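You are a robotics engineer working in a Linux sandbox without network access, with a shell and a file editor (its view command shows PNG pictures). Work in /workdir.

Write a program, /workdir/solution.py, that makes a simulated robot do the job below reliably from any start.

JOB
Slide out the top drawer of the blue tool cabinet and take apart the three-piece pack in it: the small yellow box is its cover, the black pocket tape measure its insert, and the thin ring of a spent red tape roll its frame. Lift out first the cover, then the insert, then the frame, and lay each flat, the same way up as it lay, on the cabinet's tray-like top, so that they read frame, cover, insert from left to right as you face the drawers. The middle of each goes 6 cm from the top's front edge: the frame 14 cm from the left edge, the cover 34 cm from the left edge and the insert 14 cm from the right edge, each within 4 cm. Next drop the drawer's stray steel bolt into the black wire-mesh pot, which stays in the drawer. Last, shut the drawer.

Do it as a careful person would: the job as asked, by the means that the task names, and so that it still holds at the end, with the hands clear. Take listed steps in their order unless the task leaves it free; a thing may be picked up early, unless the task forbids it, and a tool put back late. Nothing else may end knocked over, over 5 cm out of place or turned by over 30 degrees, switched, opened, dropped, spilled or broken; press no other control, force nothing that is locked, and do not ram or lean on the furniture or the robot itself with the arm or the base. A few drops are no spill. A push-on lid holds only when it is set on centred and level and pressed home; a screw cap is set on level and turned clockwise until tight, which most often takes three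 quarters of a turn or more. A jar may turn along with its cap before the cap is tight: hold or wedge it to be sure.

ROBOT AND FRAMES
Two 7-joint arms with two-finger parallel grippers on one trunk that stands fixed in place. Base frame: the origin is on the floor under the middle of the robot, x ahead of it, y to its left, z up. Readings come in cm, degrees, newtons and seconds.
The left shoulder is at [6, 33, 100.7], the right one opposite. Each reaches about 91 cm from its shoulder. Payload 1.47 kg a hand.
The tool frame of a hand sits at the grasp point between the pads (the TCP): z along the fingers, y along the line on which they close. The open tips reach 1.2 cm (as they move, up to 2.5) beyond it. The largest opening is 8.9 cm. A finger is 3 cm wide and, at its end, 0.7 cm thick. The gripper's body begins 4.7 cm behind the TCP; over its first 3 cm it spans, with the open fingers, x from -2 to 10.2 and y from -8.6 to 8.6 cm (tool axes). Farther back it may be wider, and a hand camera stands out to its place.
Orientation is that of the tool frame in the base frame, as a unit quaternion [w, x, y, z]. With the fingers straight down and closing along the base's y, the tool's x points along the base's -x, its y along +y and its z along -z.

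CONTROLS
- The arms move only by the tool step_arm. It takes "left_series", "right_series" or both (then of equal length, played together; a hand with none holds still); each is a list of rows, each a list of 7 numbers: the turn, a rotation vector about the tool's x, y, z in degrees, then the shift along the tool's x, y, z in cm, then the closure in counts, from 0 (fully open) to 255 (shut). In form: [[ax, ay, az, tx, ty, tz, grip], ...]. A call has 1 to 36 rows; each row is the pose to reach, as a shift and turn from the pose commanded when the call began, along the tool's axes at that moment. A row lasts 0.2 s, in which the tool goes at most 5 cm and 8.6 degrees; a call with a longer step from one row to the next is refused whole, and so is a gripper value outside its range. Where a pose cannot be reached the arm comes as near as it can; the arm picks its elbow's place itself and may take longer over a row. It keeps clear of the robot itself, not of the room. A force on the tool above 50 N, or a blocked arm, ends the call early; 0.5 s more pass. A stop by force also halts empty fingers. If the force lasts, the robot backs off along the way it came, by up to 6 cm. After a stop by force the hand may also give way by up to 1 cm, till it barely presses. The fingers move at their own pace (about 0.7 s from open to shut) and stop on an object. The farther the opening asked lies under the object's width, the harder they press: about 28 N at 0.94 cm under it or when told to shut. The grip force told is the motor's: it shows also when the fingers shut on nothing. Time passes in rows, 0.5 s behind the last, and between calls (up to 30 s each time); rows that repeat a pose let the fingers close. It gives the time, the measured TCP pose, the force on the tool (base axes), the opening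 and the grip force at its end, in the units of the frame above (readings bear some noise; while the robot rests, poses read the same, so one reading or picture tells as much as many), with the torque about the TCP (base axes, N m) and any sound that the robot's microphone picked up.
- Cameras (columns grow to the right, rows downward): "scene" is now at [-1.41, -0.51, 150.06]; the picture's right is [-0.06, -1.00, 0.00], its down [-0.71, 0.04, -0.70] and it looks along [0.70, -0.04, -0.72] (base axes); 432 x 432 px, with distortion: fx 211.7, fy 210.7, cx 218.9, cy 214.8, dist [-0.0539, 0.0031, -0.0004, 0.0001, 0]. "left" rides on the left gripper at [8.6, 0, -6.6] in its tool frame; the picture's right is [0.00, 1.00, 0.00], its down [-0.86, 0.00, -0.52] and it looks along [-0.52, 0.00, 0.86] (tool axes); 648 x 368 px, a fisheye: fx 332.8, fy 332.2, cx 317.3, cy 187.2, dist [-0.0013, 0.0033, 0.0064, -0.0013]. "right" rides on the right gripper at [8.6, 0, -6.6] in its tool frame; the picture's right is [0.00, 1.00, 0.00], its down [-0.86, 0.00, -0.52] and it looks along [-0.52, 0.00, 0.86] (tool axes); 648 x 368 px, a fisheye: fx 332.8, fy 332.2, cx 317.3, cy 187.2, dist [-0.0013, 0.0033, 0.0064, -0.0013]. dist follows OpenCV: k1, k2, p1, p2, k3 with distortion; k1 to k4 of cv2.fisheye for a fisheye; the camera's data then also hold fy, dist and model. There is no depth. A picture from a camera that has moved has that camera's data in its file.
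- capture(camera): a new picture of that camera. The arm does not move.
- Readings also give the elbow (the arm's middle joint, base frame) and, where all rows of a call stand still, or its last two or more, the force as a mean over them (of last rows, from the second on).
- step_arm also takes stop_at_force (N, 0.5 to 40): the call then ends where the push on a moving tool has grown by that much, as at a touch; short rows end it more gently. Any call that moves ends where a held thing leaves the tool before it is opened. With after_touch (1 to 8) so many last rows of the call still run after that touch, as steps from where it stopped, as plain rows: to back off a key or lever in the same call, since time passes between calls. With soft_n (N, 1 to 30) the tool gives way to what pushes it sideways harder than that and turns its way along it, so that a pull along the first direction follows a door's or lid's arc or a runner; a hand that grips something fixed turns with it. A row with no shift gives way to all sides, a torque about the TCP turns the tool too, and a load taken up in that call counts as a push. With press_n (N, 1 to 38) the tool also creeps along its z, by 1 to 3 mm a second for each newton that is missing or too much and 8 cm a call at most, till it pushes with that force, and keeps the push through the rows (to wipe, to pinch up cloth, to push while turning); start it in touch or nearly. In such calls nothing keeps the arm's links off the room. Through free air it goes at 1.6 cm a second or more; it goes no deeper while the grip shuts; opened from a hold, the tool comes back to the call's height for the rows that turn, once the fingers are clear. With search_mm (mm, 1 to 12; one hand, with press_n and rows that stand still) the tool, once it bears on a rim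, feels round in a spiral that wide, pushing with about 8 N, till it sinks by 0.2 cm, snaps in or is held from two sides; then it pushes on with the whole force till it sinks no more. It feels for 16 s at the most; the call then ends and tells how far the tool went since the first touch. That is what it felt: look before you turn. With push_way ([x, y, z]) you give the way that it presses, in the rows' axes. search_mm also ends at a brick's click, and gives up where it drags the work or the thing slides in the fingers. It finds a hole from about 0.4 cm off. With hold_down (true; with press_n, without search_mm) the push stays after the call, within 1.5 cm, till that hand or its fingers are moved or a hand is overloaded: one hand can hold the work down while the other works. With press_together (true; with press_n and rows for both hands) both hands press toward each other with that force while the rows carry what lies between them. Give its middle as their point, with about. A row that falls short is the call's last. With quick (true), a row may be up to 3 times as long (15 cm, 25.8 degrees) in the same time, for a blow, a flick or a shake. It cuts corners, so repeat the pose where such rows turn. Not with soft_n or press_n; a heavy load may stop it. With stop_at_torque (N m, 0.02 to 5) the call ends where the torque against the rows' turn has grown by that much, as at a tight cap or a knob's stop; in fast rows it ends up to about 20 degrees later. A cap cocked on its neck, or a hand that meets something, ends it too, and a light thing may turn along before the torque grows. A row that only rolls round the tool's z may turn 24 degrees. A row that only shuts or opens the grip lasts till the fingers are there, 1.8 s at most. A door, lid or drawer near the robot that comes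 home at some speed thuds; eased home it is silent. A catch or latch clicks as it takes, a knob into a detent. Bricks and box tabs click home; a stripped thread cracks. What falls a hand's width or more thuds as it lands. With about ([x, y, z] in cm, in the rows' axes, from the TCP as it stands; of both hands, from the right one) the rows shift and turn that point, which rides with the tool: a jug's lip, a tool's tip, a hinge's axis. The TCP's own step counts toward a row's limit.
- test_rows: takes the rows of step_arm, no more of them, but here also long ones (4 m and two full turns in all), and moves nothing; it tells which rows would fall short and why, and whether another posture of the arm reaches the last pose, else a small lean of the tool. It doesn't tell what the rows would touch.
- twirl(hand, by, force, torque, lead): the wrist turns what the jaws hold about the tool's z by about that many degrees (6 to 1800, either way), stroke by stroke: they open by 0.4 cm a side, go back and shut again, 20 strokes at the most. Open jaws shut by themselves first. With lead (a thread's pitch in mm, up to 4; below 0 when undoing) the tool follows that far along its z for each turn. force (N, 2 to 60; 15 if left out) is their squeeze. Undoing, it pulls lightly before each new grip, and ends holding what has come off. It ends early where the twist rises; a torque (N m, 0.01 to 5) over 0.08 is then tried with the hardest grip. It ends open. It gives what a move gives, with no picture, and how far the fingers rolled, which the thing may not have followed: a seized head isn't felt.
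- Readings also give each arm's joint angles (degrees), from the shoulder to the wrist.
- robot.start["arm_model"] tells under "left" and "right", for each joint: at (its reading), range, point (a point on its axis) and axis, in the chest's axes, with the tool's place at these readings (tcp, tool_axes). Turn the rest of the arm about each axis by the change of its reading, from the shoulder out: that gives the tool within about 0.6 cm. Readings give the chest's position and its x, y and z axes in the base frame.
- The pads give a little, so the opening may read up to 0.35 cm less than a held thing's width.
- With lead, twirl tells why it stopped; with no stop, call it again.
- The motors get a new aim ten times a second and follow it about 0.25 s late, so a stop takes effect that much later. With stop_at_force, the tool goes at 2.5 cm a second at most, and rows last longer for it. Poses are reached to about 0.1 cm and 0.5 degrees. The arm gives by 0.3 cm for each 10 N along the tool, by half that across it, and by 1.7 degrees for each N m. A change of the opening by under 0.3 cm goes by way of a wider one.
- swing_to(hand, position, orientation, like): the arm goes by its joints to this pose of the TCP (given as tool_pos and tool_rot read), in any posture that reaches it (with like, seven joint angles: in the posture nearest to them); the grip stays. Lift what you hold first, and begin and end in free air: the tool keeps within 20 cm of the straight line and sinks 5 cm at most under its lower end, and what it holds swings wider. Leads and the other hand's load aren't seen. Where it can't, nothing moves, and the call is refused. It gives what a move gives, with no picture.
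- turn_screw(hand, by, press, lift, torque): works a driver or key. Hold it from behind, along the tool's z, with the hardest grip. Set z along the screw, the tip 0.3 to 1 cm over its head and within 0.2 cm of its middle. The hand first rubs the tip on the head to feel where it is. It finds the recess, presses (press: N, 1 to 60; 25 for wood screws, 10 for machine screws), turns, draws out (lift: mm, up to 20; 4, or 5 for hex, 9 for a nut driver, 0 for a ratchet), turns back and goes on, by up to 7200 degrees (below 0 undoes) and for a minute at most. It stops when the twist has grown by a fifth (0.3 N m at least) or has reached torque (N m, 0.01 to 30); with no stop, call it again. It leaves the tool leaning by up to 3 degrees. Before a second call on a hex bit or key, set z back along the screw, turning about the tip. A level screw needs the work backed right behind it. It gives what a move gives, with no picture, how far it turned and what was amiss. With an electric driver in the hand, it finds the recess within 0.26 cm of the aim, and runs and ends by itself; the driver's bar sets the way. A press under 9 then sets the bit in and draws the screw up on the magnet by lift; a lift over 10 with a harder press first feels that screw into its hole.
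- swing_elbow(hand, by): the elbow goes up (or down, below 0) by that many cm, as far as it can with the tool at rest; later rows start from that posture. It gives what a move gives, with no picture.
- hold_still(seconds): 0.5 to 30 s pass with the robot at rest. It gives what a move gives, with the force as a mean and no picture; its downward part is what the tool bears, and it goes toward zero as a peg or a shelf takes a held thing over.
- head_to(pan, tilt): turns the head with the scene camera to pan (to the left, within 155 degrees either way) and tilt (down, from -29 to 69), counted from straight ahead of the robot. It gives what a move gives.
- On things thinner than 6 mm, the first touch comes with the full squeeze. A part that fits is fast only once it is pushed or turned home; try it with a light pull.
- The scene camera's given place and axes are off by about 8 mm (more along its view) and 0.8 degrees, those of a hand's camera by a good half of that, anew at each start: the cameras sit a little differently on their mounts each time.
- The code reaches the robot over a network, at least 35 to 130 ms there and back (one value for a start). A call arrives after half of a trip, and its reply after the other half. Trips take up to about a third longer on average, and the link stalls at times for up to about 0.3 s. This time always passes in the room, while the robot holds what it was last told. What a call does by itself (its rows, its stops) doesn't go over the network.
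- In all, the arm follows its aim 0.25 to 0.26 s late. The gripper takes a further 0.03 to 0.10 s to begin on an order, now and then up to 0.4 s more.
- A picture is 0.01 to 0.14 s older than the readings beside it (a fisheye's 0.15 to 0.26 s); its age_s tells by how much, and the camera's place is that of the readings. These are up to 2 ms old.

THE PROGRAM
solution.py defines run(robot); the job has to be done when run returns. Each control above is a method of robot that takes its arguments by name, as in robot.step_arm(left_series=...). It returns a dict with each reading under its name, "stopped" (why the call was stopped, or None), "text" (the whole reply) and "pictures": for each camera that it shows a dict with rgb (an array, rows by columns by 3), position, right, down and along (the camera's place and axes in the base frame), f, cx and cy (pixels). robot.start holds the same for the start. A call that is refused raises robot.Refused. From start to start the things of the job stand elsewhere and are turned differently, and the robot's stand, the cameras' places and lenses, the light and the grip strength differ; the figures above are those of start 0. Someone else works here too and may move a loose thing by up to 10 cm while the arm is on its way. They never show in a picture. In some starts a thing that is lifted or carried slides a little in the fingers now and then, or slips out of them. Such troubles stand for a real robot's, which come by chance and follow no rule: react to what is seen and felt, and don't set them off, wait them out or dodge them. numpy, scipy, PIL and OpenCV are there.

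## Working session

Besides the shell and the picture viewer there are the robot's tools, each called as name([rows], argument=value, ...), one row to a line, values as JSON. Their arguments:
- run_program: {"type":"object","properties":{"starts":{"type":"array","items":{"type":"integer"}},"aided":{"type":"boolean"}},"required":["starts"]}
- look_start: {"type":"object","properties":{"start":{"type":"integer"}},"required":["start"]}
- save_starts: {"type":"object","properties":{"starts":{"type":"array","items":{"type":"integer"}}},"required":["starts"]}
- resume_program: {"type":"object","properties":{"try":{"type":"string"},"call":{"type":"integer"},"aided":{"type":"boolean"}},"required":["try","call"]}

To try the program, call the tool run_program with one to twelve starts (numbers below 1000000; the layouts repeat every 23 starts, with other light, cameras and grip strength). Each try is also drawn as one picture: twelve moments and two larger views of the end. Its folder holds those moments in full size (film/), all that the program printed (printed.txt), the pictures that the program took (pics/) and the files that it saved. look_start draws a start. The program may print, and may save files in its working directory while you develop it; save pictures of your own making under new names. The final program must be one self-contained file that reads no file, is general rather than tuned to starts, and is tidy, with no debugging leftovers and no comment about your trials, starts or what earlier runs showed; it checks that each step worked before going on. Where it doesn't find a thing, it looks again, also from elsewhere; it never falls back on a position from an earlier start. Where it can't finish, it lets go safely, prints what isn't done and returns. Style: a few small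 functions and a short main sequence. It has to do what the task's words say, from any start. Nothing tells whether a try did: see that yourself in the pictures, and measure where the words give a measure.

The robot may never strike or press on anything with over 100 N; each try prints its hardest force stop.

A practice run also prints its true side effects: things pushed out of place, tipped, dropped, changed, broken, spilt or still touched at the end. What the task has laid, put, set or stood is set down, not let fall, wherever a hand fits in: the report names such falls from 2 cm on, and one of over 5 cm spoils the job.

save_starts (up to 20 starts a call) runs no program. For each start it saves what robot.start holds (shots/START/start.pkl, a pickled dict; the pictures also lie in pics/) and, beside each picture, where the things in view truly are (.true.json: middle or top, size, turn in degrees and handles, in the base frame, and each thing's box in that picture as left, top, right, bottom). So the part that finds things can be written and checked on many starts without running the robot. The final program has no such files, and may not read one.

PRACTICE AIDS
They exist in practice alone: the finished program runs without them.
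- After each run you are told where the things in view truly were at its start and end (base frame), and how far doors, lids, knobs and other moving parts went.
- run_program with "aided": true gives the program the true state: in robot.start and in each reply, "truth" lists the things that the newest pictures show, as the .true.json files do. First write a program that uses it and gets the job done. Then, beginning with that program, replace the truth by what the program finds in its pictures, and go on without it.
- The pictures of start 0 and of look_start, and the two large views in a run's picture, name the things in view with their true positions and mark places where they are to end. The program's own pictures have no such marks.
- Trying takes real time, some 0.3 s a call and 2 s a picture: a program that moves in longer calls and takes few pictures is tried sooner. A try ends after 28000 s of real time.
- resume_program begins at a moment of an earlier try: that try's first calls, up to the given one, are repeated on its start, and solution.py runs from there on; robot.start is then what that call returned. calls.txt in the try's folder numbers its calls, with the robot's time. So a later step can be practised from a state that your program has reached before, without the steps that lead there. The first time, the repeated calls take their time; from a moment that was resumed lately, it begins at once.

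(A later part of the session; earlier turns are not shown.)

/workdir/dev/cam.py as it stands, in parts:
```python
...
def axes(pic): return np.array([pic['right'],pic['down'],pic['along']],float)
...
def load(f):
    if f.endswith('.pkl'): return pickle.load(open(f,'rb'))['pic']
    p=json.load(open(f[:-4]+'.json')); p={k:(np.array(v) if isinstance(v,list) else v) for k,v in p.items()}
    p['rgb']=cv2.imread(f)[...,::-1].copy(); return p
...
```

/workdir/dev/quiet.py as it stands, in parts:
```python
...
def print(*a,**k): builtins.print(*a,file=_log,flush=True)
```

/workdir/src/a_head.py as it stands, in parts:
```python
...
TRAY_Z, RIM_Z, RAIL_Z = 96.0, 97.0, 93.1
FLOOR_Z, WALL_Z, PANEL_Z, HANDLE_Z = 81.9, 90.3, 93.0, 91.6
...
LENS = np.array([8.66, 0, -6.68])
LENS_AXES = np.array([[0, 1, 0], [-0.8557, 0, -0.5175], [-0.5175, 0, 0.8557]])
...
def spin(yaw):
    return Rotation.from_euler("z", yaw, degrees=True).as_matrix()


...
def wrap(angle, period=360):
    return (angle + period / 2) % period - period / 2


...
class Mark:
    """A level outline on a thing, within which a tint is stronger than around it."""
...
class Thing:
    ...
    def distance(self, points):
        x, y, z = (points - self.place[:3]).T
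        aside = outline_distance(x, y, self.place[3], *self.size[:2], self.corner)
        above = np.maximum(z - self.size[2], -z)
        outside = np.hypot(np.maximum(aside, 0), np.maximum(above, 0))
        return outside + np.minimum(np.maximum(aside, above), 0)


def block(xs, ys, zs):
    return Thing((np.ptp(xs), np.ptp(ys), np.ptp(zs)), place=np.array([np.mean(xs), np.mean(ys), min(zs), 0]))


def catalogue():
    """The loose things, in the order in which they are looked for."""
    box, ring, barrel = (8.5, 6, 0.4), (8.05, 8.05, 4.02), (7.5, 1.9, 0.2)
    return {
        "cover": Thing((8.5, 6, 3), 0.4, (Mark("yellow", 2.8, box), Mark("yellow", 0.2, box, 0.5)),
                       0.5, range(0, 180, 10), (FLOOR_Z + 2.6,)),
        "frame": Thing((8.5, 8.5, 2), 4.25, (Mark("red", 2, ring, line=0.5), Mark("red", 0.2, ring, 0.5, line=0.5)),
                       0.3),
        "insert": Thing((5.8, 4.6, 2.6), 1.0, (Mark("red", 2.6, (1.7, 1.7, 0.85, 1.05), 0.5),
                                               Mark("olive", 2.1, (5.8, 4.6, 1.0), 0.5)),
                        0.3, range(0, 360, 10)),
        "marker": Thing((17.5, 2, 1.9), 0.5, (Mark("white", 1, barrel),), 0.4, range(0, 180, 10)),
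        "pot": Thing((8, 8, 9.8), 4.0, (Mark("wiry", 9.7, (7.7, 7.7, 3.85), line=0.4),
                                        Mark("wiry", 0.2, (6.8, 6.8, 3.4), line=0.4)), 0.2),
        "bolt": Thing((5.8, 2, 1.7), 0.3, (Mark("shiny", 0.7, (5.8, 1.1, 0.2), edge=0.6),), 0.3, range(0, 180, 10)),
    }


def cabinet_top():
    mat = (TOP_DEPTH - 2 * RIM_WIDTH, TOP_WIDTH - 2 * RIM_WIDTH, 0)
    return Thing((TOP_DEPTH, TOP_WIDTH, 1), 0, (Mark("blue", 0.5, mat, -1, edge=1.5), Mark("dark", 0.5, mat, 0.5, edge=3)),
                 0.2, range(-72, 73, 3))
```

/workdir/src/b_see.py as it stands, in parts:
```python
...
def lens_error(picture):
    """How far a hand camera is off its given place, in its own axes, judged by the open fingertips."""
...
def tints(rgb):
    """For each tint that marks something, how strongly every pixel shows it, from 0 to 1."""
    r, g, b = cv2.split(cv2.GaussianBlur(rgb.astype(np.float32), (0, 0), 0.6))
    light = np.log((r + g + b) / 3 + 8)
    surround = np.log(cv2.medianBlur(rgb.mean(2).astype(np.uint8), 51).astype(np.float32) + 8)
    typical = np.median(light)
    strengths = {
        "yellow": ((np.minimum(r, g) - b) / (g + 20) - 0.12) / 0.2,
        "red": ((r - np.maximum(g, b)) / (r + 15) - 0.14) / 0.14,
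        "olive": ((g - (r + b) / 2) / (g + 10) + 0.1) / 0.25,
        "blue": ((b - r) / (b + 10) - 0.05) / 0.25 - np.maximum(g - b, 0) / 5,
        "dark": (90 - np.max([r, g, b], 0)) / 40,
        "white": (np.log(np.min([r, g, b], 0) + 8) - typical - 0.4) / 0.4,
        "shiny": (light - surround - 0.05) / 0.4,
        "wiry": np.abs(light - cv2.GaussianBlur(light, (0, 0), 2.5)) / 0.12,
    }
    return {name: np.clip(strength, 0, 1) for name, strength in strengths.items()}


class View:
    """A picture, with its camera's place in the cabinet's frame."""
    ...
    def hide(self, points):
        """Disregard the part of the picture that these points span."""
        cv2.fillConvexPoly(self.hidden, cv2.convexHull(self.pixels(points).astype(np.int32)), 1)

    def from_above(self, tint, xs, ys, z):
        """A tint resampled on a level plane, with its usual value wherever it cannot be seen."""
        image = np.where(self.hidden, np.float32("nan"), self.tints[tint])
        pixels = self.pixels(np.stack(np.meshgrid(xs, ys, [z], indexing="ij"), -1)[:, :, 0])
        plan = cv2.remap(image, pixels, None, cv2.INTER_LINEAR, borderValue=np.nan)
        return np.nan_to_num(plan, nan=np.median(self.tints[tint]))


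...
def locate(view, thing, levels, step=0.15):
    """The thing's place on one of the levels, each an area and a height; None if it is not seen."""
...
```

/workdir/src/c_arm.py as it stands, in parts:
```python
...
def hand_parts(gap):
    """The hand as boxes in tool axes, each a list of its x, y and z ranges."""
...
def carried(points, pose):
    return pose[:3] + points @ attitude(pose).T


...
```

View /workdir/pics/t.png

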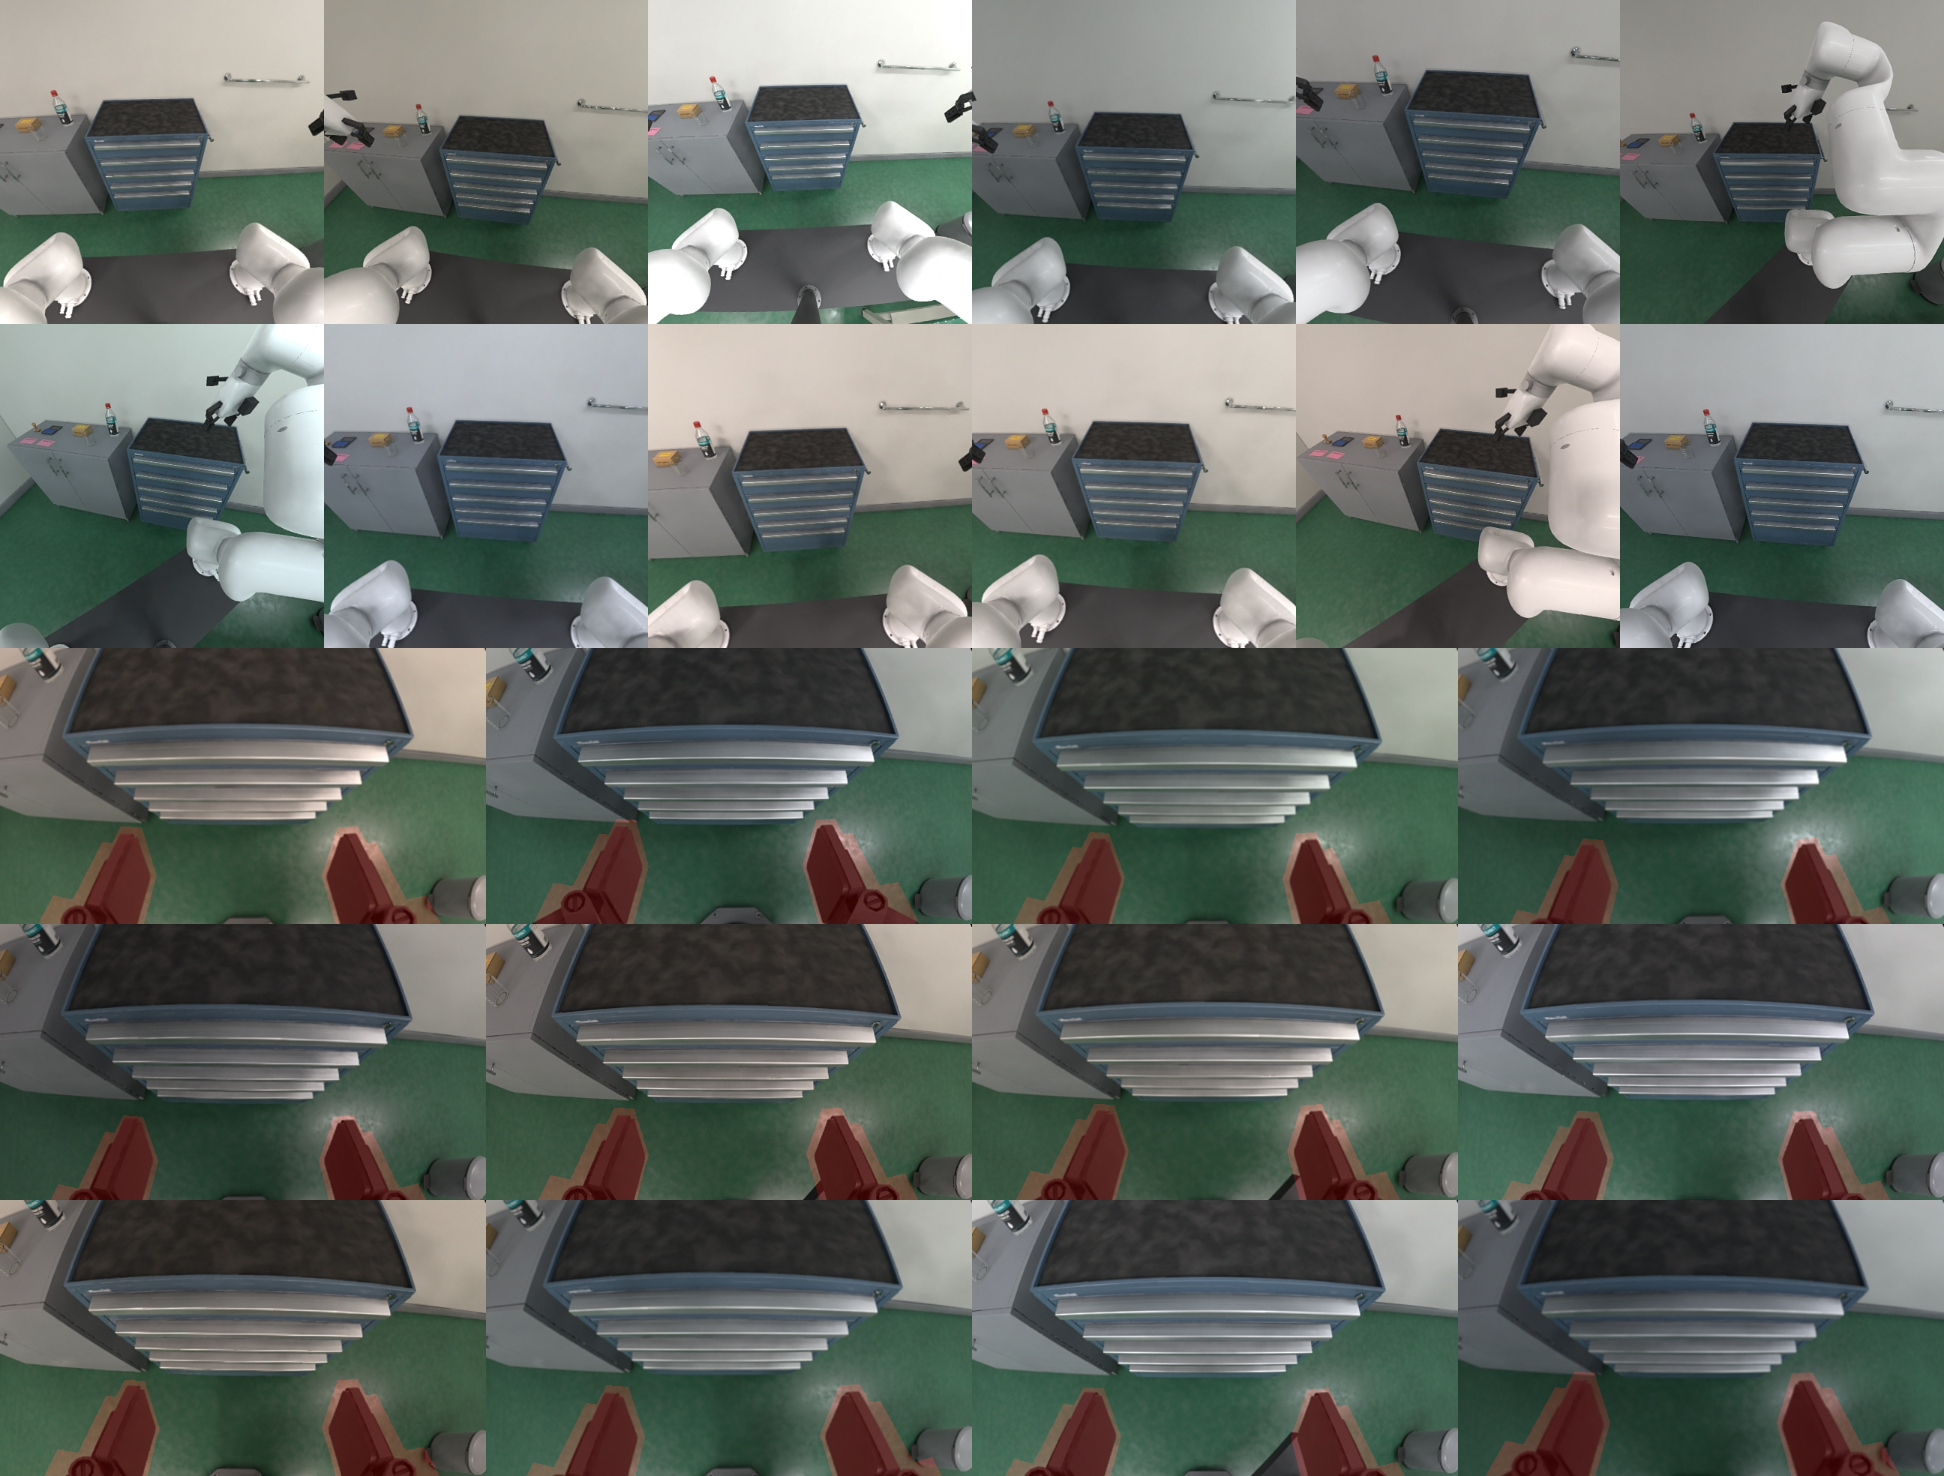

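```bash
cat > /workdir/dev/t_top2.py <<'E'
import pickle,json,time,glob
exec(open('/workdir/src/a_head.py').read()+open('/workdir/src/b_see.py').read()+open('/workdir/src/c_arm.py').read())
np.set_printoptions(precision=2,suppress=True,linewidth=200)
mat=(43.6,65.6,0); rim=(44.8,66.8,0); out=(46,68,0)
V={'a':(Mark('blue',.5,mat,-1,edge=1.5),),
'b':(Mark('blue',.5,mat,-1,edge=.8),),
'c':(Mark('blue',.7,rim,1,edge=1,line=1.5),),
'd':(Mark('blue',.7,mat,-1,edge=1.2),Mark('blue',1,out,.5,edge=1.2)),
'e':(Mark('blue',.7,mat,-1,edge=.8),Mark('blue',1,out,.5,edge=.8)),
'f':(Mark('blue',.7,mat,-1,edge=1.2),Mark('blue',1,out,.5,edge=1.2),Mark('dark',.5,mat,.15,edge=3)),
}
D=[pickle.load(open(f,'rb')) for f in sorted(glob.glob('/workdir/runs/015*/top.pkl'))]
for k,m in V.items():
  R=[]
  for d in D:
    T=d['T']
    v=View(d['scene'],np.zeros(3),0); th=cabinet_top(); th.least_score=.01; th.marks=m
    p=locate(v,th,[(((30,130),(-100,100)),TRAY_Z)],.75); s1=v.score
    v=View(d['hand'],d['origin'],d['heading'],d['err']); th.yaws=range(-6,7,1)
    for part in hand_parts(8.89)[:8]: v.hide(carried(np.array(list(product(*np.add(part, [-0.15, 0.15])))), d['pose']))
    q=locate(v,th,[(((15,31),(-8,8)),TRAY_Z)],.3)
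    q[:3]-=spin(q[3])@[23,0,0]
    R.append([*(p-[*T['top'],T['yaw']+90])[[0,1,3]],s1,*q[[0,1,3]],v.score])
  R=np.array(R); print(k,R.mean(0),R.std(0),'\n ',R.min(0),R.max(0))
E
python /workdir/dev/t_top2.py
```

```text
a [-10.83  -4.5    5.29   0.24   0.07   0.34  -0.31   0.32] [15.76 12.33 18.31  0.09  0.22  0.4   0.36  0.07] 
  [-58.3  -41.    -1.26   0.16  -0.2   -0.34  -1.     0.21] [ 4.45 13.65 66.    0.45  0.5   1.12  0.42  0.42]
b [-20.79 -13.42  22.     0.18   0.09   0.34  -0.28   0.3 ] [24.94 21.41 31.11  0.05  0.22  0.44  0.37  0.05] 
  [-58.3  -47.    -0.42   0.12  -0.1   -0.34  -1.     0.2 ] [ 4.45 13.65 66.42  0.32  0.5   1.32  0.58  0.38]
c [-7.58 -0.57  9.14  0.14 -0.52  0.39 -0.3   0.21] [11.37  4.7  26.74  0.04  0.44  0.42  0.42  0.03] 
  [-32.05  -8.75 -24.     0.1   -1.3   -0.4   -1.14   0.16] [ 3.95  9.5  68.58  0.25  0.1   1.28  0.58  0.26]
d [-17.29 -10.67  16.25   0.23  -0.25   0.46  -0.31   0.32] [25.57 20.06 34.41  0.09  0.32  0.45  0.32  0.07] 
  [-62.3  -55.25 -24.84   0.14  -1.    -0.24  -0.86   0.21] [ 3.95  9.9  90.    0.47  0.3   1.42  0.44  0.44]
e [-21.23 -14.59  21.72   0.19  -1.87   0.51  -0.28   0.3 ] [26.38 21.87 36.62  0.06  3.13  0.47  0.35  0.06] 
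  [-63.05 -55.25 -25.26   0.14  -7.5   -0.24  -1.     0.19] [ 3.95  9.9  90.    0.37  0.4   1.41  0.42  0.4 ]
f [-1.08 -0.5  -0.28  0.29 -0.17  0.44 -0.29  0.38] [2.46 1.75 0.49 0.1  0.22 0.45 0.37 0.07] 
  [-4.55 -3.   -1.26  0.19 -0.4  -0.24 -1.    0.26] [3.95 2.9  0.42 0.57 0.3  1.42 0.58 0.5 ]
```

```bash
cat > /workdir/dev/t_dr.py <<'E'
import pickle,json,time,glob,sys
sys.path.insert(0,'/workdir/dev'); from cam import load
exec(open('/workdir/src/a_head.py').read()+open('/workdir/src/b_see.py').read()+open('/workdir/src/c_arm.py').read())
np.set_printoptions(precision=2,suppress=True,linewidth=200)
N={'cover':'washer box','frame':'spent tape roll','insert':'tape measure','marker':'marker pen','pot':'pen pot','bolt':'bolt'}
fs=sorted(glob.glob('/workdir/runs/0[01][0189]_start*/b.pkl'))+[f'/workdir/runs/007_start0/{c}.pkl' for c in 'befghi']
for f in fs:
    d=pickle.load(open(f,'rb')); pic=d['pic']; T={t['name']:t for t in d['truth']}
    s=f.split('start')[1].split('/')[0]
    err=lens_error(pickle.load(open(f'/workdir/shots/{s}/start.pkl','rb'))['pictures']['right'])
    top=[t for t in json.load(open(f'/workdir/shots/{s}/pics/000_scene.true.json'))['things'] if t['name'].endswith('top')][0]
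    hd=top['yaw']+90; o=np.array([*top['top'][:2],0])-spin(hd)@[23,0,0]; D=T['top tool cabinet drawer']['now']
    v=View(pic,o,hd,err); R=v.axes.T@LENS_AXES; P=v.position-err@v.axes-R@LENS
    for part in hand_parts(8.89)[:8]: v.hide(P+np.array(list(product(*np.add(part, [-0.15, 0.15]))))@R.T)
    out=''; t0=time.time()
    for n,th in catalogue().items():
        m=th.size[1]/2 if n!='bolt' else .5
        area=((-D+2+m,3),(-30+m,30-m))
        p=locate(v,th,[(area,z) for z in (FLOOR_Z,*th.perches)])
        tr=[t for k,t in T.items() if N[n] in k]
        if p is None: out+=f'|{n} - {v.score:.2f} {"MISSED" if tr else ""}'; continue
        if tr:
            t=tr[0]; e=p-[*((t['centre']-o)@spin(hd))[:2],t['foot_top_z'][0],t['yaw']-hd]; e[3]=wrap(e[3],180) if len(th.yaws)>1 else 0
            out+=f'|{n} {e[0]:.1f} {e[1]:.1f} {e[2]:.0f} {e[3]:.0f} s{v.score:.2f}'
        else: out+=f'|{n} FALSE {p} {v.score:.2f}'
        if n in('cover','frame','marker') or (n=='insert'): v.hide(p[:3]+np.array(list(product([-th.size[0]/2,th.size[0]/2],[-th.size[1]/2-.3,th.size[1]/2+.3],[0,th.size[2]])))@spin(p[3]).T) if n in('cover','marker') else 0
    print(s,f[-5],out,round(time.time()-t0,1))
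E
python /workdir/dev/t_dr.py
```

```text
18 b |cover 0.0 0.1 0 0 s1.00|frame - 0.00 MISSED|insert - 0.00 |marker 2.3 -0.0 0 0 s0.81|pot -0.1 0.3 0 0 s0.38|bolt -0.2 0.1 0 -1 s0.74 0.6
2 b |cover - 0.00 MISSED|frame - 0.00 |insert - 0.00 |marker - 0.00 |pot - 0.15 MISSED|bolt FALSE [-5.27 -7.45 81.9  -2.8 ] 0.50 0.4
5 b |cover 0.3 0.3 0 0 s0.97|frame - 0.00 MISSED|insert - 0.00 |marker 2.4 0.1 0 0 s0.80|pot -0.2 0.9 0 0 s0.32|bolt 0.3 0.1 0 1 s0.82 0.5
2 b |cover 0.0 0.2 0 0 s0.95|frame - 0.00 MISSED|insert - 0.00 |marker 2.3 0.1 0 -1 s0.80|pot -0.2 0.1 0 0 s0.28|bolt -0.2 0.1 0 3 s0.75 0.6
1 b |cover -0.2 0.1 0 0 s0.83|frame - 0.00 MISSED|insert - 0.00 |marker 2.0 -0.1 0 0 s0.76|pot -0.3 0.5 0 0 s0.36|bolt -0.3 -0.1 0 -3 s0.75 0.6
10 b |cover 0.1 0.1 0 0 s0.96|frame - 0.00 MISSED|insert - 0.00 |marker 2.5 -0.1 0 0 s0.80|pot -0.8 0.5 0 0 s0.24|bolt -0.1 -0.2 0 -2 s0.71 0.6
11 b |cover -0.1 0.1 0 0 s0.93|frame - 0.00 MISSED|insert - 0.00 |marker 2.3 -0.1 0 -1 s0.80|pot 0.2 0.4 0 0 s0.29|bolt -0.3 0.0 0 1 s0.70 0.7
12 b |cover -0.1 0.0 0 0 s0.94|frame - 0.00 MISSED|insert - 0.00 |marker 1.8 -0.2 0 0 s0.83|pot -0.4 0.2 0 0 s0.29|bolt -0.2 -0.4 0 -2 s0.78 0.6
3 b |cover 0.2 0.4 0 0 s0.94|frame - 0.00 MISSED|insert - 0.00 |marker 2.6 0.3 0 0 s0.78|pot - 0.20 MISSED|bolt 0.2 0.0 0 -1 s0.84 0.6
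4 b |cover -0.2 -0.1 0 0 s0.86|frame - 0.00 MISSED|insert - 0.00 |marker 2.0 -0.4 0 -1 s0.81|pot -0.9 0.4 0 0 s0.24|bolt -0.3 -0.4 0 5 s0.69 0.6
6 b |cover -0.2 0.4 0 0 s0.88|frame - 0.00 MISSED|insert - 0.00 |marker 2.2 0.4 0 -1 s0.77|pot -0.5 0.1 0 0 s0.26|bolt -0.4 0.1 0 -0 s0.79 0.7
7 b |cover 0.2 0.3 0 0 s0.96|frame - 0.00 MISSED|insert - 0.00 |marker 2.5 0.2 0 0 s0.80|pot -0.5 0.7 0 0 s0.26|bolt 17.6 -7.8 0 -43 s0.51 0.7
8 b |cover 0.1 0.3 0 0 s0.91|frame - 0.00 MISSED|insert - 0.00 |marker 2.3 0.2 0 0 s0.78|pot -0.5 0.1 0 0 s0.24|bolt 0.1 0.2 0 0 s0.58 0.7
9 b |cover 0.1 -0.2 0 0 s0.93|frame - 0.18 MISSED|insert - 0.00 |marker 2.3 -0.6 0 -1 s0.81|pot -0.3 -0.3 0 0 s0.26|bolt -0.2 -0.5 0 -1 s0.65 0.7
13 b |cover -0.1 0.0 0 0 s0.91|frame - 0.00 MISSED|insert - 0.00 |marker 2.2 -0.1 0 -1 s0.78|pot -0.3 0.0 0 0 s0.27|bolt FALSE [  1.55  -7.8   81.9  155.8 ] 0.39 0.7
14 b |cover 0.1 -0.2 0 0 s0.94|frame - 0.00 MISSED|insert - 0.00 |marker 2.5 -0.4 0 -1 s0.82|pot -0.1 -0.4 0 0 s0.25|bolt 0.8 -0.6 0 4 s0.65 0.7
15 b |cover 0.2 0.4 0 0 s0.92|frame - 0.00 MISSED|insert - 0.00 |marker 2.5 0.2 0 0 s0.78|pot 0.1 0.8 0 0 s0.30|bolt 0.2 0.4 0 -3 s0.82 0.7
16 b |cover 0.0 -0.1 0 0 s0.95|frame - 0.00 MISSED|insert - 0.00 |marker 2.2 -0.4 0 0 s0.81|pot -0.2 0.6 0 0 s0.29|bolt 26.5 -7.9 0 -5 s0.60 0.8
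17 b |cover -0.0 0.3 0 -1 s0.95|frame - 0.00 MISSED|insert - 0.00 |marker 2.4 0.2 0 -1 s0.80|pot -0.5 0.0 0 0 s0.22|bolt -0.3 0.2 0 -1 s0.72 0.7
19 b |cover 0.1 0.1 0 0 s0.91|frame - 0.19 MISSED|insert - 0.00 |marker 2.4 -0.2 0 0 s0.80|pot -0.3 0.0 0 0 s0.28|bolt 0.2 0.0 0 1 s0.86 0.7
20 b |cover -0.0 0.1 0 0 s0.94|frame - 0.18 MISSED|insert - 0.00 |marker 2.1 0.1 0 0 s0.80|pot -0.1 0.2 0 0 s0.30|bolt -0.0 0.1 0 -1 s0.79 0.7
21 b |cover 0.1 -0.1 0 0 s0.90|frame - 0.00 MISSED|insert - 0.00 |marker 2.4 -0.4 0 0 s0.80|pot -0.2 -0.0 0 0 s0.34|bolt 0.1 0.1 0 -1 s0.81 0.7
22 b |cover 0.1 -0.1 0 0 s0.91|frame - 0.19 MISSED|insert - 0.00 |marker 2.5 -0.4 0 -1 s0.82|pot -0.2 -0.4 0 0 s0.29|bolt -0.1 -0.3 0 2 s0.83 0.7
0 b |cover 0.1 0.1 0 0 s0.98|frame - 0.00 MISSED|insert - 0.00 MISSED|marker 1.7 0.3 0 -3 s0.55|pot - 0.15 MISSED|bolt 0.1 0.0 0 -3 s0.68 0.8
0 e |cover - 0.46 MISSED|frame - 0.00 MISSED|insert - 0.00 MISSED|marker - 0.36 MISSED|pot - 0.15 MISSED|bolt 19.4 9.5 0 -66 s0.71 0.7
0 f |cover - 0.00 MISSED|frame -0.1 0.1 0 0 s0.73|insert 0.1 0.2 0 0 s0.67|marker 1.7 -0.1 0 -4 s0.51|pot - 0.20 MISSED|bolt -0.1 -0.1 0 -3 s0.64 0.6
0 g |cover - 0.00 MISSED|frame -0.1 0.1 0 0 s0.76|insert 0.1 0.1 0 -1 s0.67|marker 5.4 -34.1 0 -74 s0.44|pot - 0.18 MISSED|bolt -0.9 25.3 0 23 s0.57 0.6
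0 h |cover - 0.00 MISSED|frame -0.0 0.2 0 0 s0.74|insert 0.1 0.2 0 4 s0.64|marker - 0.31 MISSED|pot - 0.16 MISSED|bolt -5.1 21.3 0 -86 s0.45 0.7
0 i |cover - 0.00 MISSED|frame - 0.21 MISSED|insert 3.7 -0.6 0 -9 s0.31|marker 2.3 -0.1 0 3 s0.47|pot 0.1 -0.1 0 0 s0.22|bolt 0.0 0.1 0 -2 s0.69 0.7
```

```bash
cat > /workdir/dev/views.py <<'E'
import pickle,json,time,glob,sys
sys.path.insert(0,'/workdir/dev')
exec(open('/workdir/src/a_head.py').read()+open('/workdir/src/b_see.py').read()+open('/workdir/src/c_arm.py').read())
np.set_printoptions(precision=2,suppress=True,linewidth=200)
N={'cover':'washer box','frame':'spent tape roll','insert':'tape measure','marker':'marker pen','pot':'pen pot','bolt':'bolt'}
def old_views():
  fs=sorted(glob.glob('/workdir/runs/0[01][0189]_start*/b.pkl'))+[f'/workdir/runs/007_start0/{c}.pkl' for c in 'bfghi']
  for f in fs:
    if '008_start2' in f: continue
    d=pickle.load(open(f,'rb')); pic=d['pic']; T={t['name']:t for t in d['truth']}
    s=f.split('start')[1].split('/')[0]
    err=lens_error(pickle.load(open(f'/workdir/shots/{s}/start.pkl','rb'))['pictures']['right'])
    top=[t for t in json.load(open(f'/workdir/shots/{s}/pics/000_scene.true.json'))['things'] if t['name'].endswith('top')][0]
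    hd=top['yaw']+90; o=np.array([*top['top'][:2],0])-spin(hd)@[23,0,0]; D=T['top tool cabinet drawer']['now']
    v=View(pic,o,hd,err); R=v.axes.T@LENS_AXES; P=v.position-err@v.axes-R@LENS
    for part in hand_parts(8.89)[:8]: v.hide(P+np.array(list(product(*np.add(part, [-0.15, 0.15]))))@R.T)
    tr={n:np.array([*((t['centre']-o)@spin(hd))[:2],t['foot_top_z'][0],t['yaw']-hd]) for n in N for k,t in T.items() if N[n] in k}
    yield s+f[-5],v,tr,D
E
cat > /tmp/m.py <<'E'
exec(open('/workdir/dev/views.py').read())
rows=[]
for name,v,tr,D in old_views():
    if 'pot' not in tr or name[0]=='0' and name!='0i': continue
    l=np.log(v.lens['rgb'].mean(2).astype(np.float32)+8); v.tints['l']=l
    g=np.arange(-6,6,.075); p=tr['pot']
    ims=[v.from_above('l',p[0]+g,p[1]+g,z)[::-1,::-1] for z in(91.6,82.1)]
    im=np.vstack(ims); im=(im-np.median(im))*300+110
    for k,r in enumerate((3.85,3.4)):
        for a in range(0,360,30): im[int(k*160+79.5+r/.075*np.sin(np.radians(a))),int(79.5+r/.075*np.cos(np.radians(a)))]=255
    im=im.clip(0,255).astype(np.uint8); cv2.putText(im,name,(2,12),0,.45,255); rows.append(im)
rows+=[rows[0]*0]*(24-len(rows))
cv2.imwrite('/workdir/pics/t.png',np.vstack([np.hstack(rows[i*8:i*8+8]) for i in range(3)]))
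E
python /tmp/m.py
```

```text
(no output)
```

View /workdir/pics/t.png

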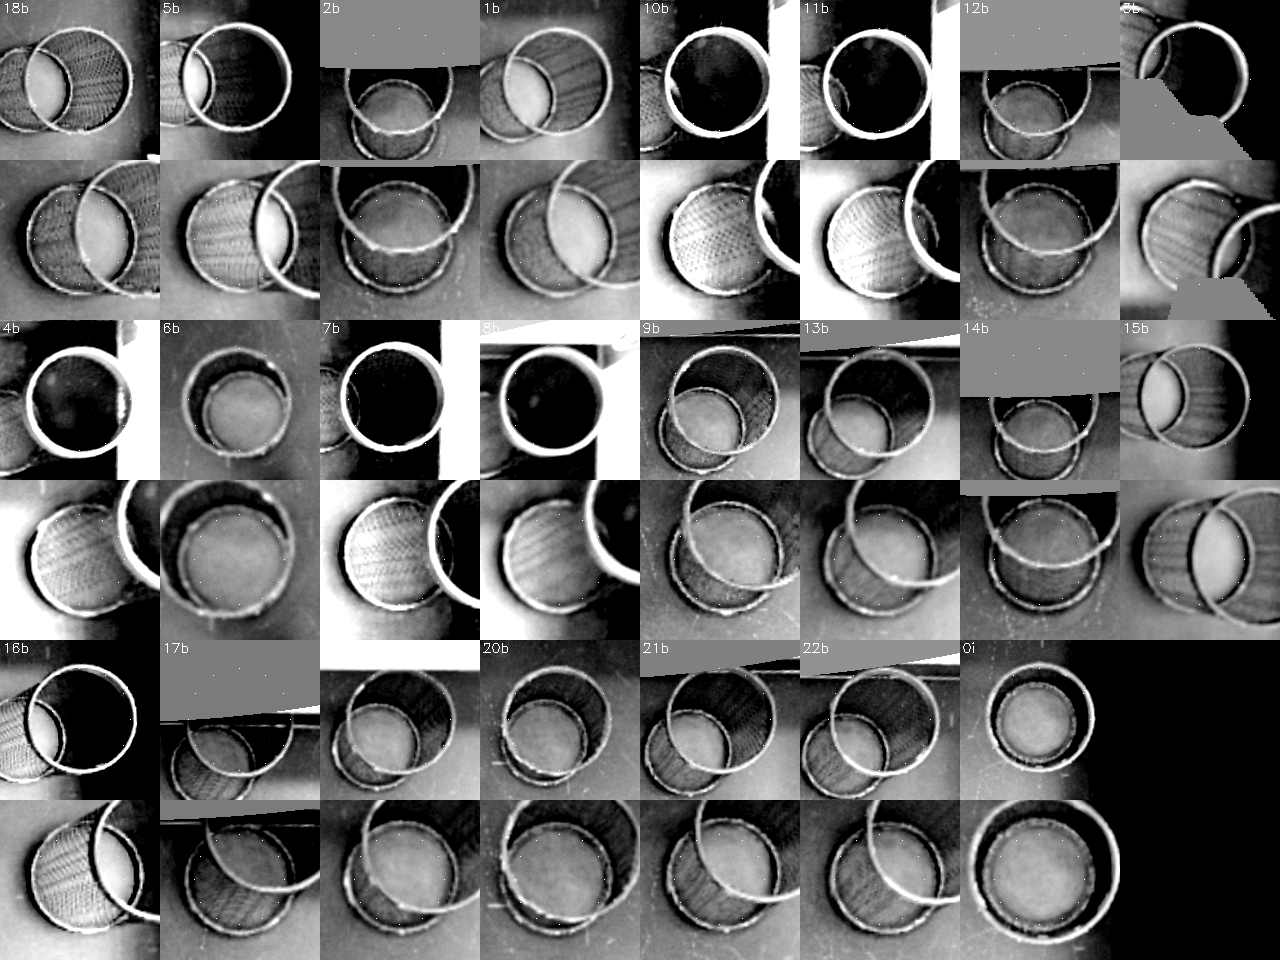

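```bash
cd /workdir/src && python - <<'E'
import re
a=open('a_head.py').read()
a=a.replace('''(Mark("wiry", 9.7, (7.7, 7.7, 3.85), line=0.4),
                                        Mark("wiry", 0.2, (6.8, 6.8, 3.4), line=0.4)), 0.2)''','''(Mark("wiry", 9.7, hoop, line=0.3), Mark("wiry", 0.3, hoop, line=0.3)), 0.4)''')
a=a.replace('''box, ring, barrel = (8.5, 6, 0.4), (8.05, 8.05, 4.02), (7.5, 1.9, 0.2)''','''box, ring, hoop, barrel = (8.5, 6, 0.4), (8.05, 8.05, 4.02), (7.8, 7.8, 3.9), (7.5, 1.9, 0.2)''')
a=a.replace('''        return outside + np.minimum(np.maximum(aside, above), 0)
''','''        return outside + np.minimum(np.maximum(aside, above), 0)

    def corners(self, margin=0.0):
        """Points round the foot and the top, this far outside the thing."""
        angles = np.radians(np.arange(15, 360, 30))
        outward = np.c_[np.cos(angles), np.sin(angles)]
        ring = np.sign(outward) * (np.divide(self.size[:2], 2) - self.corner) + outward * (self.corner + margin)
        return self.place[:3] + np.array([[*xy, z] for xy in ring for z in (0, self.size[2])]) @ spin(self.place[3]).T
''')
open('a_head.py','w').write(a)
b=open('b_see.py').read()
b=b.replace('''"wiry": np.abs(light - cv2.GaussianBlur(light, (0, 0), 2.5)) / 0.12,''','''"wiry": cv2.morphologyEx(light, cv2.MORPH_TOPHAT, np.ones((9, 9))) / 0.2,''')
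b=b.replace('''        return np.nan_to_num(plan''','''        if z < RAIL_Z:  # the cabinet's top covers the back of the drawer
            x, _, height = self.position
            plan[xs > min(x - x * (height - z) / max(height - edge, 0.01) for edge in (RAIL_Z, RIM_Z)) - 0.5] = np.nan
        return np.nan_to_num(plan''')
open('b_see.py','w').write(b)
E
cat > /tmp/m.py <<'E'
exec(open('/workdir/dev/views.py').read())
for name,v,tr,D in old_views():
    out=''
    for n,th in catalogue().items():
        m=th.size[1]/2 if n!='bolt' else .5
        area=((-D+2+m,3),(-30+m,30-m))
        p=locate(v,th,[(area,z) for z in (FLOOR_Z,*th.perches)])
        if p is None: out+=f'|{n} - {v.score:.2f}' if v.score else ''; continue
        if n in tr:
            e=p-tr[n]; e[3]=wrap(e[3],180) if len(th.yaws)>1 else 0
            out+=f'|{n} {e[0]:.1f} {e[1]:.1f} {e[2]:.0f} {e[3]:.0f} s{v.score:.2f}'
        else: out+=f'|{n} FALSE {p} {v.score:.2f}'
        th.place=p
        if n!='frame': v.hide(th.corners(.4))
        if n in('pot','bolt'): th.least_score=.01; locate(v,th,[(area,FLOOR_Z)]); out+=f' 2nd {v.score:.2f}'
    print(name,out)
E
python /tmp/m.py
```

```text
18b |cover 0.0 0.1 0 0 s1.00|marker 2.3 -0.0 0 0 s0.81|pot -0.1 -0.0 0 0 s0.80 2nd 0.14|bolt -0.2 0.1 0 -1 s0.74 2nd 0.36
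5b |cover 0.3 0.3 0 0 s0.97|marker 2.4 0.1 0 0 s0.80|pot 0.2 -0.0 0 0 s0.77 2nd 0.13|bolt 0.3 0.1 0 1 s0.82 2nd 0.24
2b |cover 0.0 0.2 0 0 s0.95|marker 2.3 0.1 0 -1 s0.80|pot 0.0 0.1 0 0 s0.66 2nd 0.15|bolt -0.2 0.1 0 3 s0.75 2nd 0.39
1b |cover -0.2 0.1 0 0 s0.83|marker 2.0 -0.1 0 0 s0.76|pot -0.2 0.0 0 0 s0.80 2nd 0.13|bolt -0.3 -0.1 0 -3 s0.75 2nd 0.26
10b |cover 0.1 0.1 0 0 s0.96|marker 2.5 -0.1 0 0 s0.80|pot -0.1 -0.2 0 0 s0.59 2nd 0.12|bolt -0.1 -0.2 0 -2 s0.71 2nd 0.29
11b |cover -0.1 0.1 0 0 s0.93|marker 2.3 -0.1 0 -1 s0.80|pot -0.3 -0.1 0 0 s0.73 2nd 0.13|bolt -0.3 0.0 0 1 s0.70 2nd 0.37
12b |cover -0.1 0.0 0 0 s0.94|marker 1.8 -0.2 0 0 s0.83|pot -0.1 0.1 0 0 s0.69 2nd 0.12|bolt -0.2 -0.4 0 -2 s0.78 2nd 0.37
3b |cover 0.2 0.4 0 0 s0.94|marker 2.6 0.3 0 0 s0.78|pot 0.2 0.1 0 0 s0.59 2nd 0.12|bolt 0.2 0.0 0 -1 s0.84 2nd 0.32
4b |cover -0.2 -0.1 0 0 s0.86|marker 2.0 -0.4 0 -1 s0.81|pot -0.1 -0.4 0 0 s0.63 2nd 0.13|bolt -0.3 -0.4 0 5 s0.69 2nd 0.26
6b |cover -0.2 0.4 0 0 s0.88|marker 2.2 0.4 0 -1 s0.77|pot -0.2 0.3 0 0 s0.90 2nd 0.13|bolt -0.4 0.1 0 -0 s0.79 2nd 0.27
7b |cover 0.2 0.3 0 0 s0.96|marker 2.5 0.2 0 0 s0.80|pot 0.3 0.1 0 0 s0.67 2nd 0.10|bolt 4.5 -4.1 0 85 s0.32 2nd 0.13
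8b |cover 0.1 0.3 0 0 s0.91|marker 2.3 0.2 0 0 s0.78|pot 0.1 0.2 0 0 s0.61 2nd 0.14|bolt 0.1 0.2 0 0 s0.58 2nd 0.24
9b |cover 0.1 -0.2 0 0 s0.93|marker 2.3 -0.6 0 -1 s0.81|pot -0.1 -0.5 0 0 s0.74 2nd 0.14|bolt -0.2 -0.5 0 -1 s0.65 2nd 0.23
13b |cover -0.1 0.0 0 0 s0.91|marker 2.2 -0.1 0 -1 s0.78|pot -0.3 -0.1 0 0 s0.80 2nd 0.12|bolt FALSE [-28.9 -25.1  81.9  84.2] 0.36 2nd 0.15
14b |cover 0.1 -0.2 0 0 s0.94|marker 2.5 -0.4 0 -1 s0.82|pot 0.1 -0.4 0 0 s0.60 2nd 0.17|bolt 0.8 -0.6 0 4 s0.65 2nd 0.25
15b |cover 0.2 0.4 0 0 s0.92|marker 2.5 0.2 0 0 s0.78|pot 0.1 0.1 0 0 s0.57 2nd 0.13|bolt 0.2 0.4 0 -3 s0.82 2nd 0.32
16b |cover 0.0 -0.1 0 0 s0.95|marker 2.2 -0.4 0 0 s0.81|pot 0.1 -0.4 0 0 s0.59 2nd 0.12|bolt -0.3 -3.5 0 40 s0.35 2nd 0.24
17b |cover -0.0 0.3 0 -1 s0.95|marker 2.4 0.2 0 -1 s0.80|pot -0.2 -0.1 0 0 s0.69 2nd 0.14|bolt -0.3 0.2 0 -1 s0.72 2nd 0.37
19b |cover 0.1 0.1 0 0 s0.91|marker 2.4 -0.2 0 0 s0.80|pot -0.0 -0.2 0 0 s0.69 2nd 0.14|bolt 0.2 0.0 0 1 s0.86 2nd 0.31
20b |cover -0.0 0.1 0 0 s0.94|marker 2.1 0.1 0 0 s0.80|pot -0.1 0.2 0 0 s0.96 2nd 0.12|bolt -0.0 0.1 0 -1 s0.79 2nd 0.27
21b |cover 0.1 -0.1 0 0 s0.90|marker 2.4 -0.4 0 0 s0.80|pot 0.1 -0.2 0 0 s0.56 2nd 0.12|bolt 0.1 0.1 0 -1 s0.81 2nd 0.42
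22b |cover 0.1 -0.1 0 0 s0.91|marker 2.5 -0.4 0 -1 s0.82|pot -0.2 -0.4 0 0 s0.78 2nd 0.13|bolt -0.1 -0.3 0 2 s0.83 2nd 0.24
0b |cover 0.1 0.1 0 0 s0.98|marker 1.7 0.3 0 -3 s0.55|bolt 0.1 0.0 0 -3 s0.68 2nd 0.39
0f |frame -0.1 0.1 0 0 s0.73|insert 0.1 0.2 0 0 s0.67|marker 1.7 -0.1 0 -4 s0.51|pot - 0.33|bolt -0.1 -0.1 0 -3 s0.64 2nd 0.54
0g |frame -0.1 0.1 0 0 s0.76|insert 0.1 0.1 0 -1 s0.67|marker 5.4 -34.1 0 -74 s0.44|bolt -0.7 25.3 0 20 s0.59 2nd 0.49
0h |frame -0.0 0.2 0 0 s0.74|insert 0.1 0.2 0 4 s0.64|marker - 0.31|bolt -0.9 24.9 0 27 s0.45 2nd 0.43
0i |frame - 0.21|insert 3.7 -0.6 0 -9 s0.31|marker 2.3 -0.1 0 3 s0.47|pot 0.2 0.0 0 0 s1.03 2nd 0.12|bolt 0.0 0.1 0 -2 s0.69 2nd 0.62
```

```bash
cd /workdir; grep -rh -o -E "(stopped|Stopped)[^.]*\." runs/*/printed.txt runs/*/log.txt runs/*/calls.txt 2>/dev/null | sed 's/[0-9]\+/N/g' | sort | uniq -c | sort -rn | head; grep -h "^move" runs/*/log.txt runs/*/printed.txt | grep -v "None *$" | sed 's/.*\] //' | sed 's/[0-9]\+/N/g' | sort | uniq -c | sort -rn | head; cat runs/010_start1/log.txt | head -40; head -30 runs/010_start1/calls.txt
```

```text
      1 stopped': None, 'text': 'left hand would fall short: row N, N (row N: joint N at its end (N is at the shoulder); short by N.
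     71 None []
     28 stopped in row N (right hand): the force on the tool changed by as much as was asked; the commanded pose now lies on the row's line, as far along as the tool got 
      3 stopped in row N (right hand): the force on the tool changed by as much as was asked; the commanded pose now lies on the row's line, as far along as the tool got []
      1 stopped in row N (right hand): the force on the tool passed its limit at N N (the readings are from after the stop); the commanded pose is now the measured one []
swing left [28.02, 42.01, 123.99] [-24.0, -49.8, -3.5, 115.3, 6.2, 96.6, -24.9] None
swing right [52.79, 5.03, 104.0] [55.1, 9.9, 1.2, 125.3, -115.6, 67.1, 50.3] None
move right [56.8  5.  91.6] err [-0.21  0.03 -0.06] F [-0.5, -0.4, -0.5] T [-0.01, 0.0, 0.02] gap 5.79 0.2 J [53.0, 29.4, 0.3, 119.4, -122.6, 72.1, 64.4] None 
move right [65.4  5.  91.6] err [-0.08  0.03 -0.09] F [-0.2, 0.1, -0.5] T [-0.01, 0.0, 0.03] gap 5.79 0.1 J [46.8, 37.4, -2.3, 105.3, -127.9, 63.7, 62.7] None 
move right [65.4  5.  91.6] err [-0.07  0.06  0.  ] F [0.5, -0.4, 1.5] T [-0.18, -0.21, 0.0] gap 2.34 27.8 J [47.0, 37.5, -2.4, 105.2, -128.1, 64.2, 62.6] None 
move right [45.4  5.  91.6] err [0.13 0.05 0.02] F [4.3, 1.7, 1.9] T [0.0, 0.27, 0.07] gap 2.34 28.0 J [60.2, 22.9, 7.3, 131.7, -112.3, 83.6, 65.4] None 
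move right [45.53  5.05 91.62] err [-0.22  0.09 -0.01] F [-0.1, 0.0, -0.6] T [0.02, 0.04, 0.0] gap 5.73 0.0 J [60.3, 22.6, 7.5, 131.8, -111.9, 83.2, 65.0] None 
move right [40.53  5.05 91.62] err [-0.17  0.04  0.03] F [-0.2, 0.5, -0.1] T [-0.02, 0.01, -0.03] gap 5.73 0.0 J [63.9, 20.6, 11.2, 135.3, -105.9, 87.5, 65.5] None 
move right [ 40.53   5.05 109.62] err [-0.24  0.02  0.14] F [-0.2, -0.6, -1.1] T [0.0, 0.01, 0.03] gap 0.01 15.8 J [61.0, -5.5, 12.2, 135.0, -100.4, 76.8, 41.0] None 
swing right [52.81, 10.04, 103.97] [41.9, 36.6, 1.3, 53.7, -0.7, 89.7, 42.7] None
move right [53.8 10.  92.5] err [-0.04 -0.02  0.13] F [-0.4, 0.4, 0.0] T [0.0, 0.01, 0.0] gap 0.01 15.5 J [41.1, 36.7, 1.3, 72.1, -0.8, 71.1, 42.7] None 
move right [33.8 10.  92.5] err [ 1.   -0.02  0.05] F [0.8, -0.7, -1.3] T [-0.01, 0.0, 0.0] gap 0.01 15.1 J [50.2, 11.0, 6.5, 110.6, -1.8, 58.2, 57.8] stopped in row 20 (right hand): the force on the tool changed by as much as was asked; the commanded pose now lies on the row's line, as far along as the tool got 
time_s: 40.0
left_tool_pos: [28.0, 42.03, 123.98]
left_tool_rot: [0.001, 0.985, 0.0, 0.174]
left_ft_force: [-0.4, -0.2, -0.9]
left_wrist_torque: [0.01, 0.01, -0.01]
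left_finger_gap: 8.88
left_gripper_force: 0.1
left_joint angles: [-23.9, -49.9, -3.6, 115.3, 6.2, 96.5, -25.0]
left_elbow: [-11.58, 25.71, 123.67]
right_tool_pos: [34.8, 9.98, 92.55]
right_tool_rot: [-0.002, 1.0, -0.003, 0.003]
right_ft_force: [0.8, -0.7, -1.3]
right_wrist_torque: [-0.01, 0.0, 0.0]
right_finger_gap: 0.01
right_gripper_force: 15.1
right_joint angles: [50.2, 11.0, 6.5, 110.6, -1.8, 58.2, 57.8]
right_elbow: [12.71, -24.5, 128.66]
right joints allow a turn about the tool's z of: [120.0, -240.0]
chest position: [0.01, 0.01, 100.7]
chest axes: [[1.0, 0.0, 0.0], [0.0, 1.0, 0.0], [0.0, 0.0, 1.0]]
head pan, tilt: [1.6, 50.8]
stopped in row 20 (right hand): the force on the tool changed by as much as was asked; the commanded pose now lies on the row's line, as far along as the tool got
move right [36.3   9.98 92.55] err [ 0.02  0.08 -0.02] F [-0.1, 0.2, -0.2] T [0.01, 0.01, -0.02] gap 0.01 15.3 J [49.3, 13.0, 6.0, 107.9, -1.4, 59.1, 56.1] None 
move right [ 36.3    9.98 102.55] err [0.05 0.03 0.  ] F [-0.1, 0.0, 0.2] T [-0.02, 0.0, 0.01] gap 0.01 15.4 J [48.7, 9.3, 6.6, 96.1, -0.9, 74.6, 55.8] None 
move right [ 48.3   5.  113. ] err [ 0.23 -0.05 -0.17] F [0.1, 0.2, -0.1] T [0.02, 0.02, -0.01] gap 8.88 0.0 J [45.9, 4.7, 3.0, 91.6, -20.2, 68.2, 53.7] None 
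TRUTH drawer 37.5
TRUTH washer box [14.2  0.  86. ] 180.0 [8.5, 6.0, 3.0]
TRUTH spent tape roll [14.1  0.  82.9] 180.0 [8.5, 8.5, 2.0]
1 3.0 s swing_to
2 7.7 s swing_to
3 9.3 s step_arm
4 9.3 s capture
5 13.4 s step_arm
6 15.3 s step_arm
7 18.7 s step_arm
8 20.5 s step_arm
9 21.6 s step_arm
10 23.2 s step_arm
11 26.0 s swing_to
12 31.2 s step_arm
13 40.0 s step_arm
14 40.9 s step_arm
15 42.1 s step_arm
16 44.1 s step_arm
17 44.2 s capture
18 44.3 s capture
```

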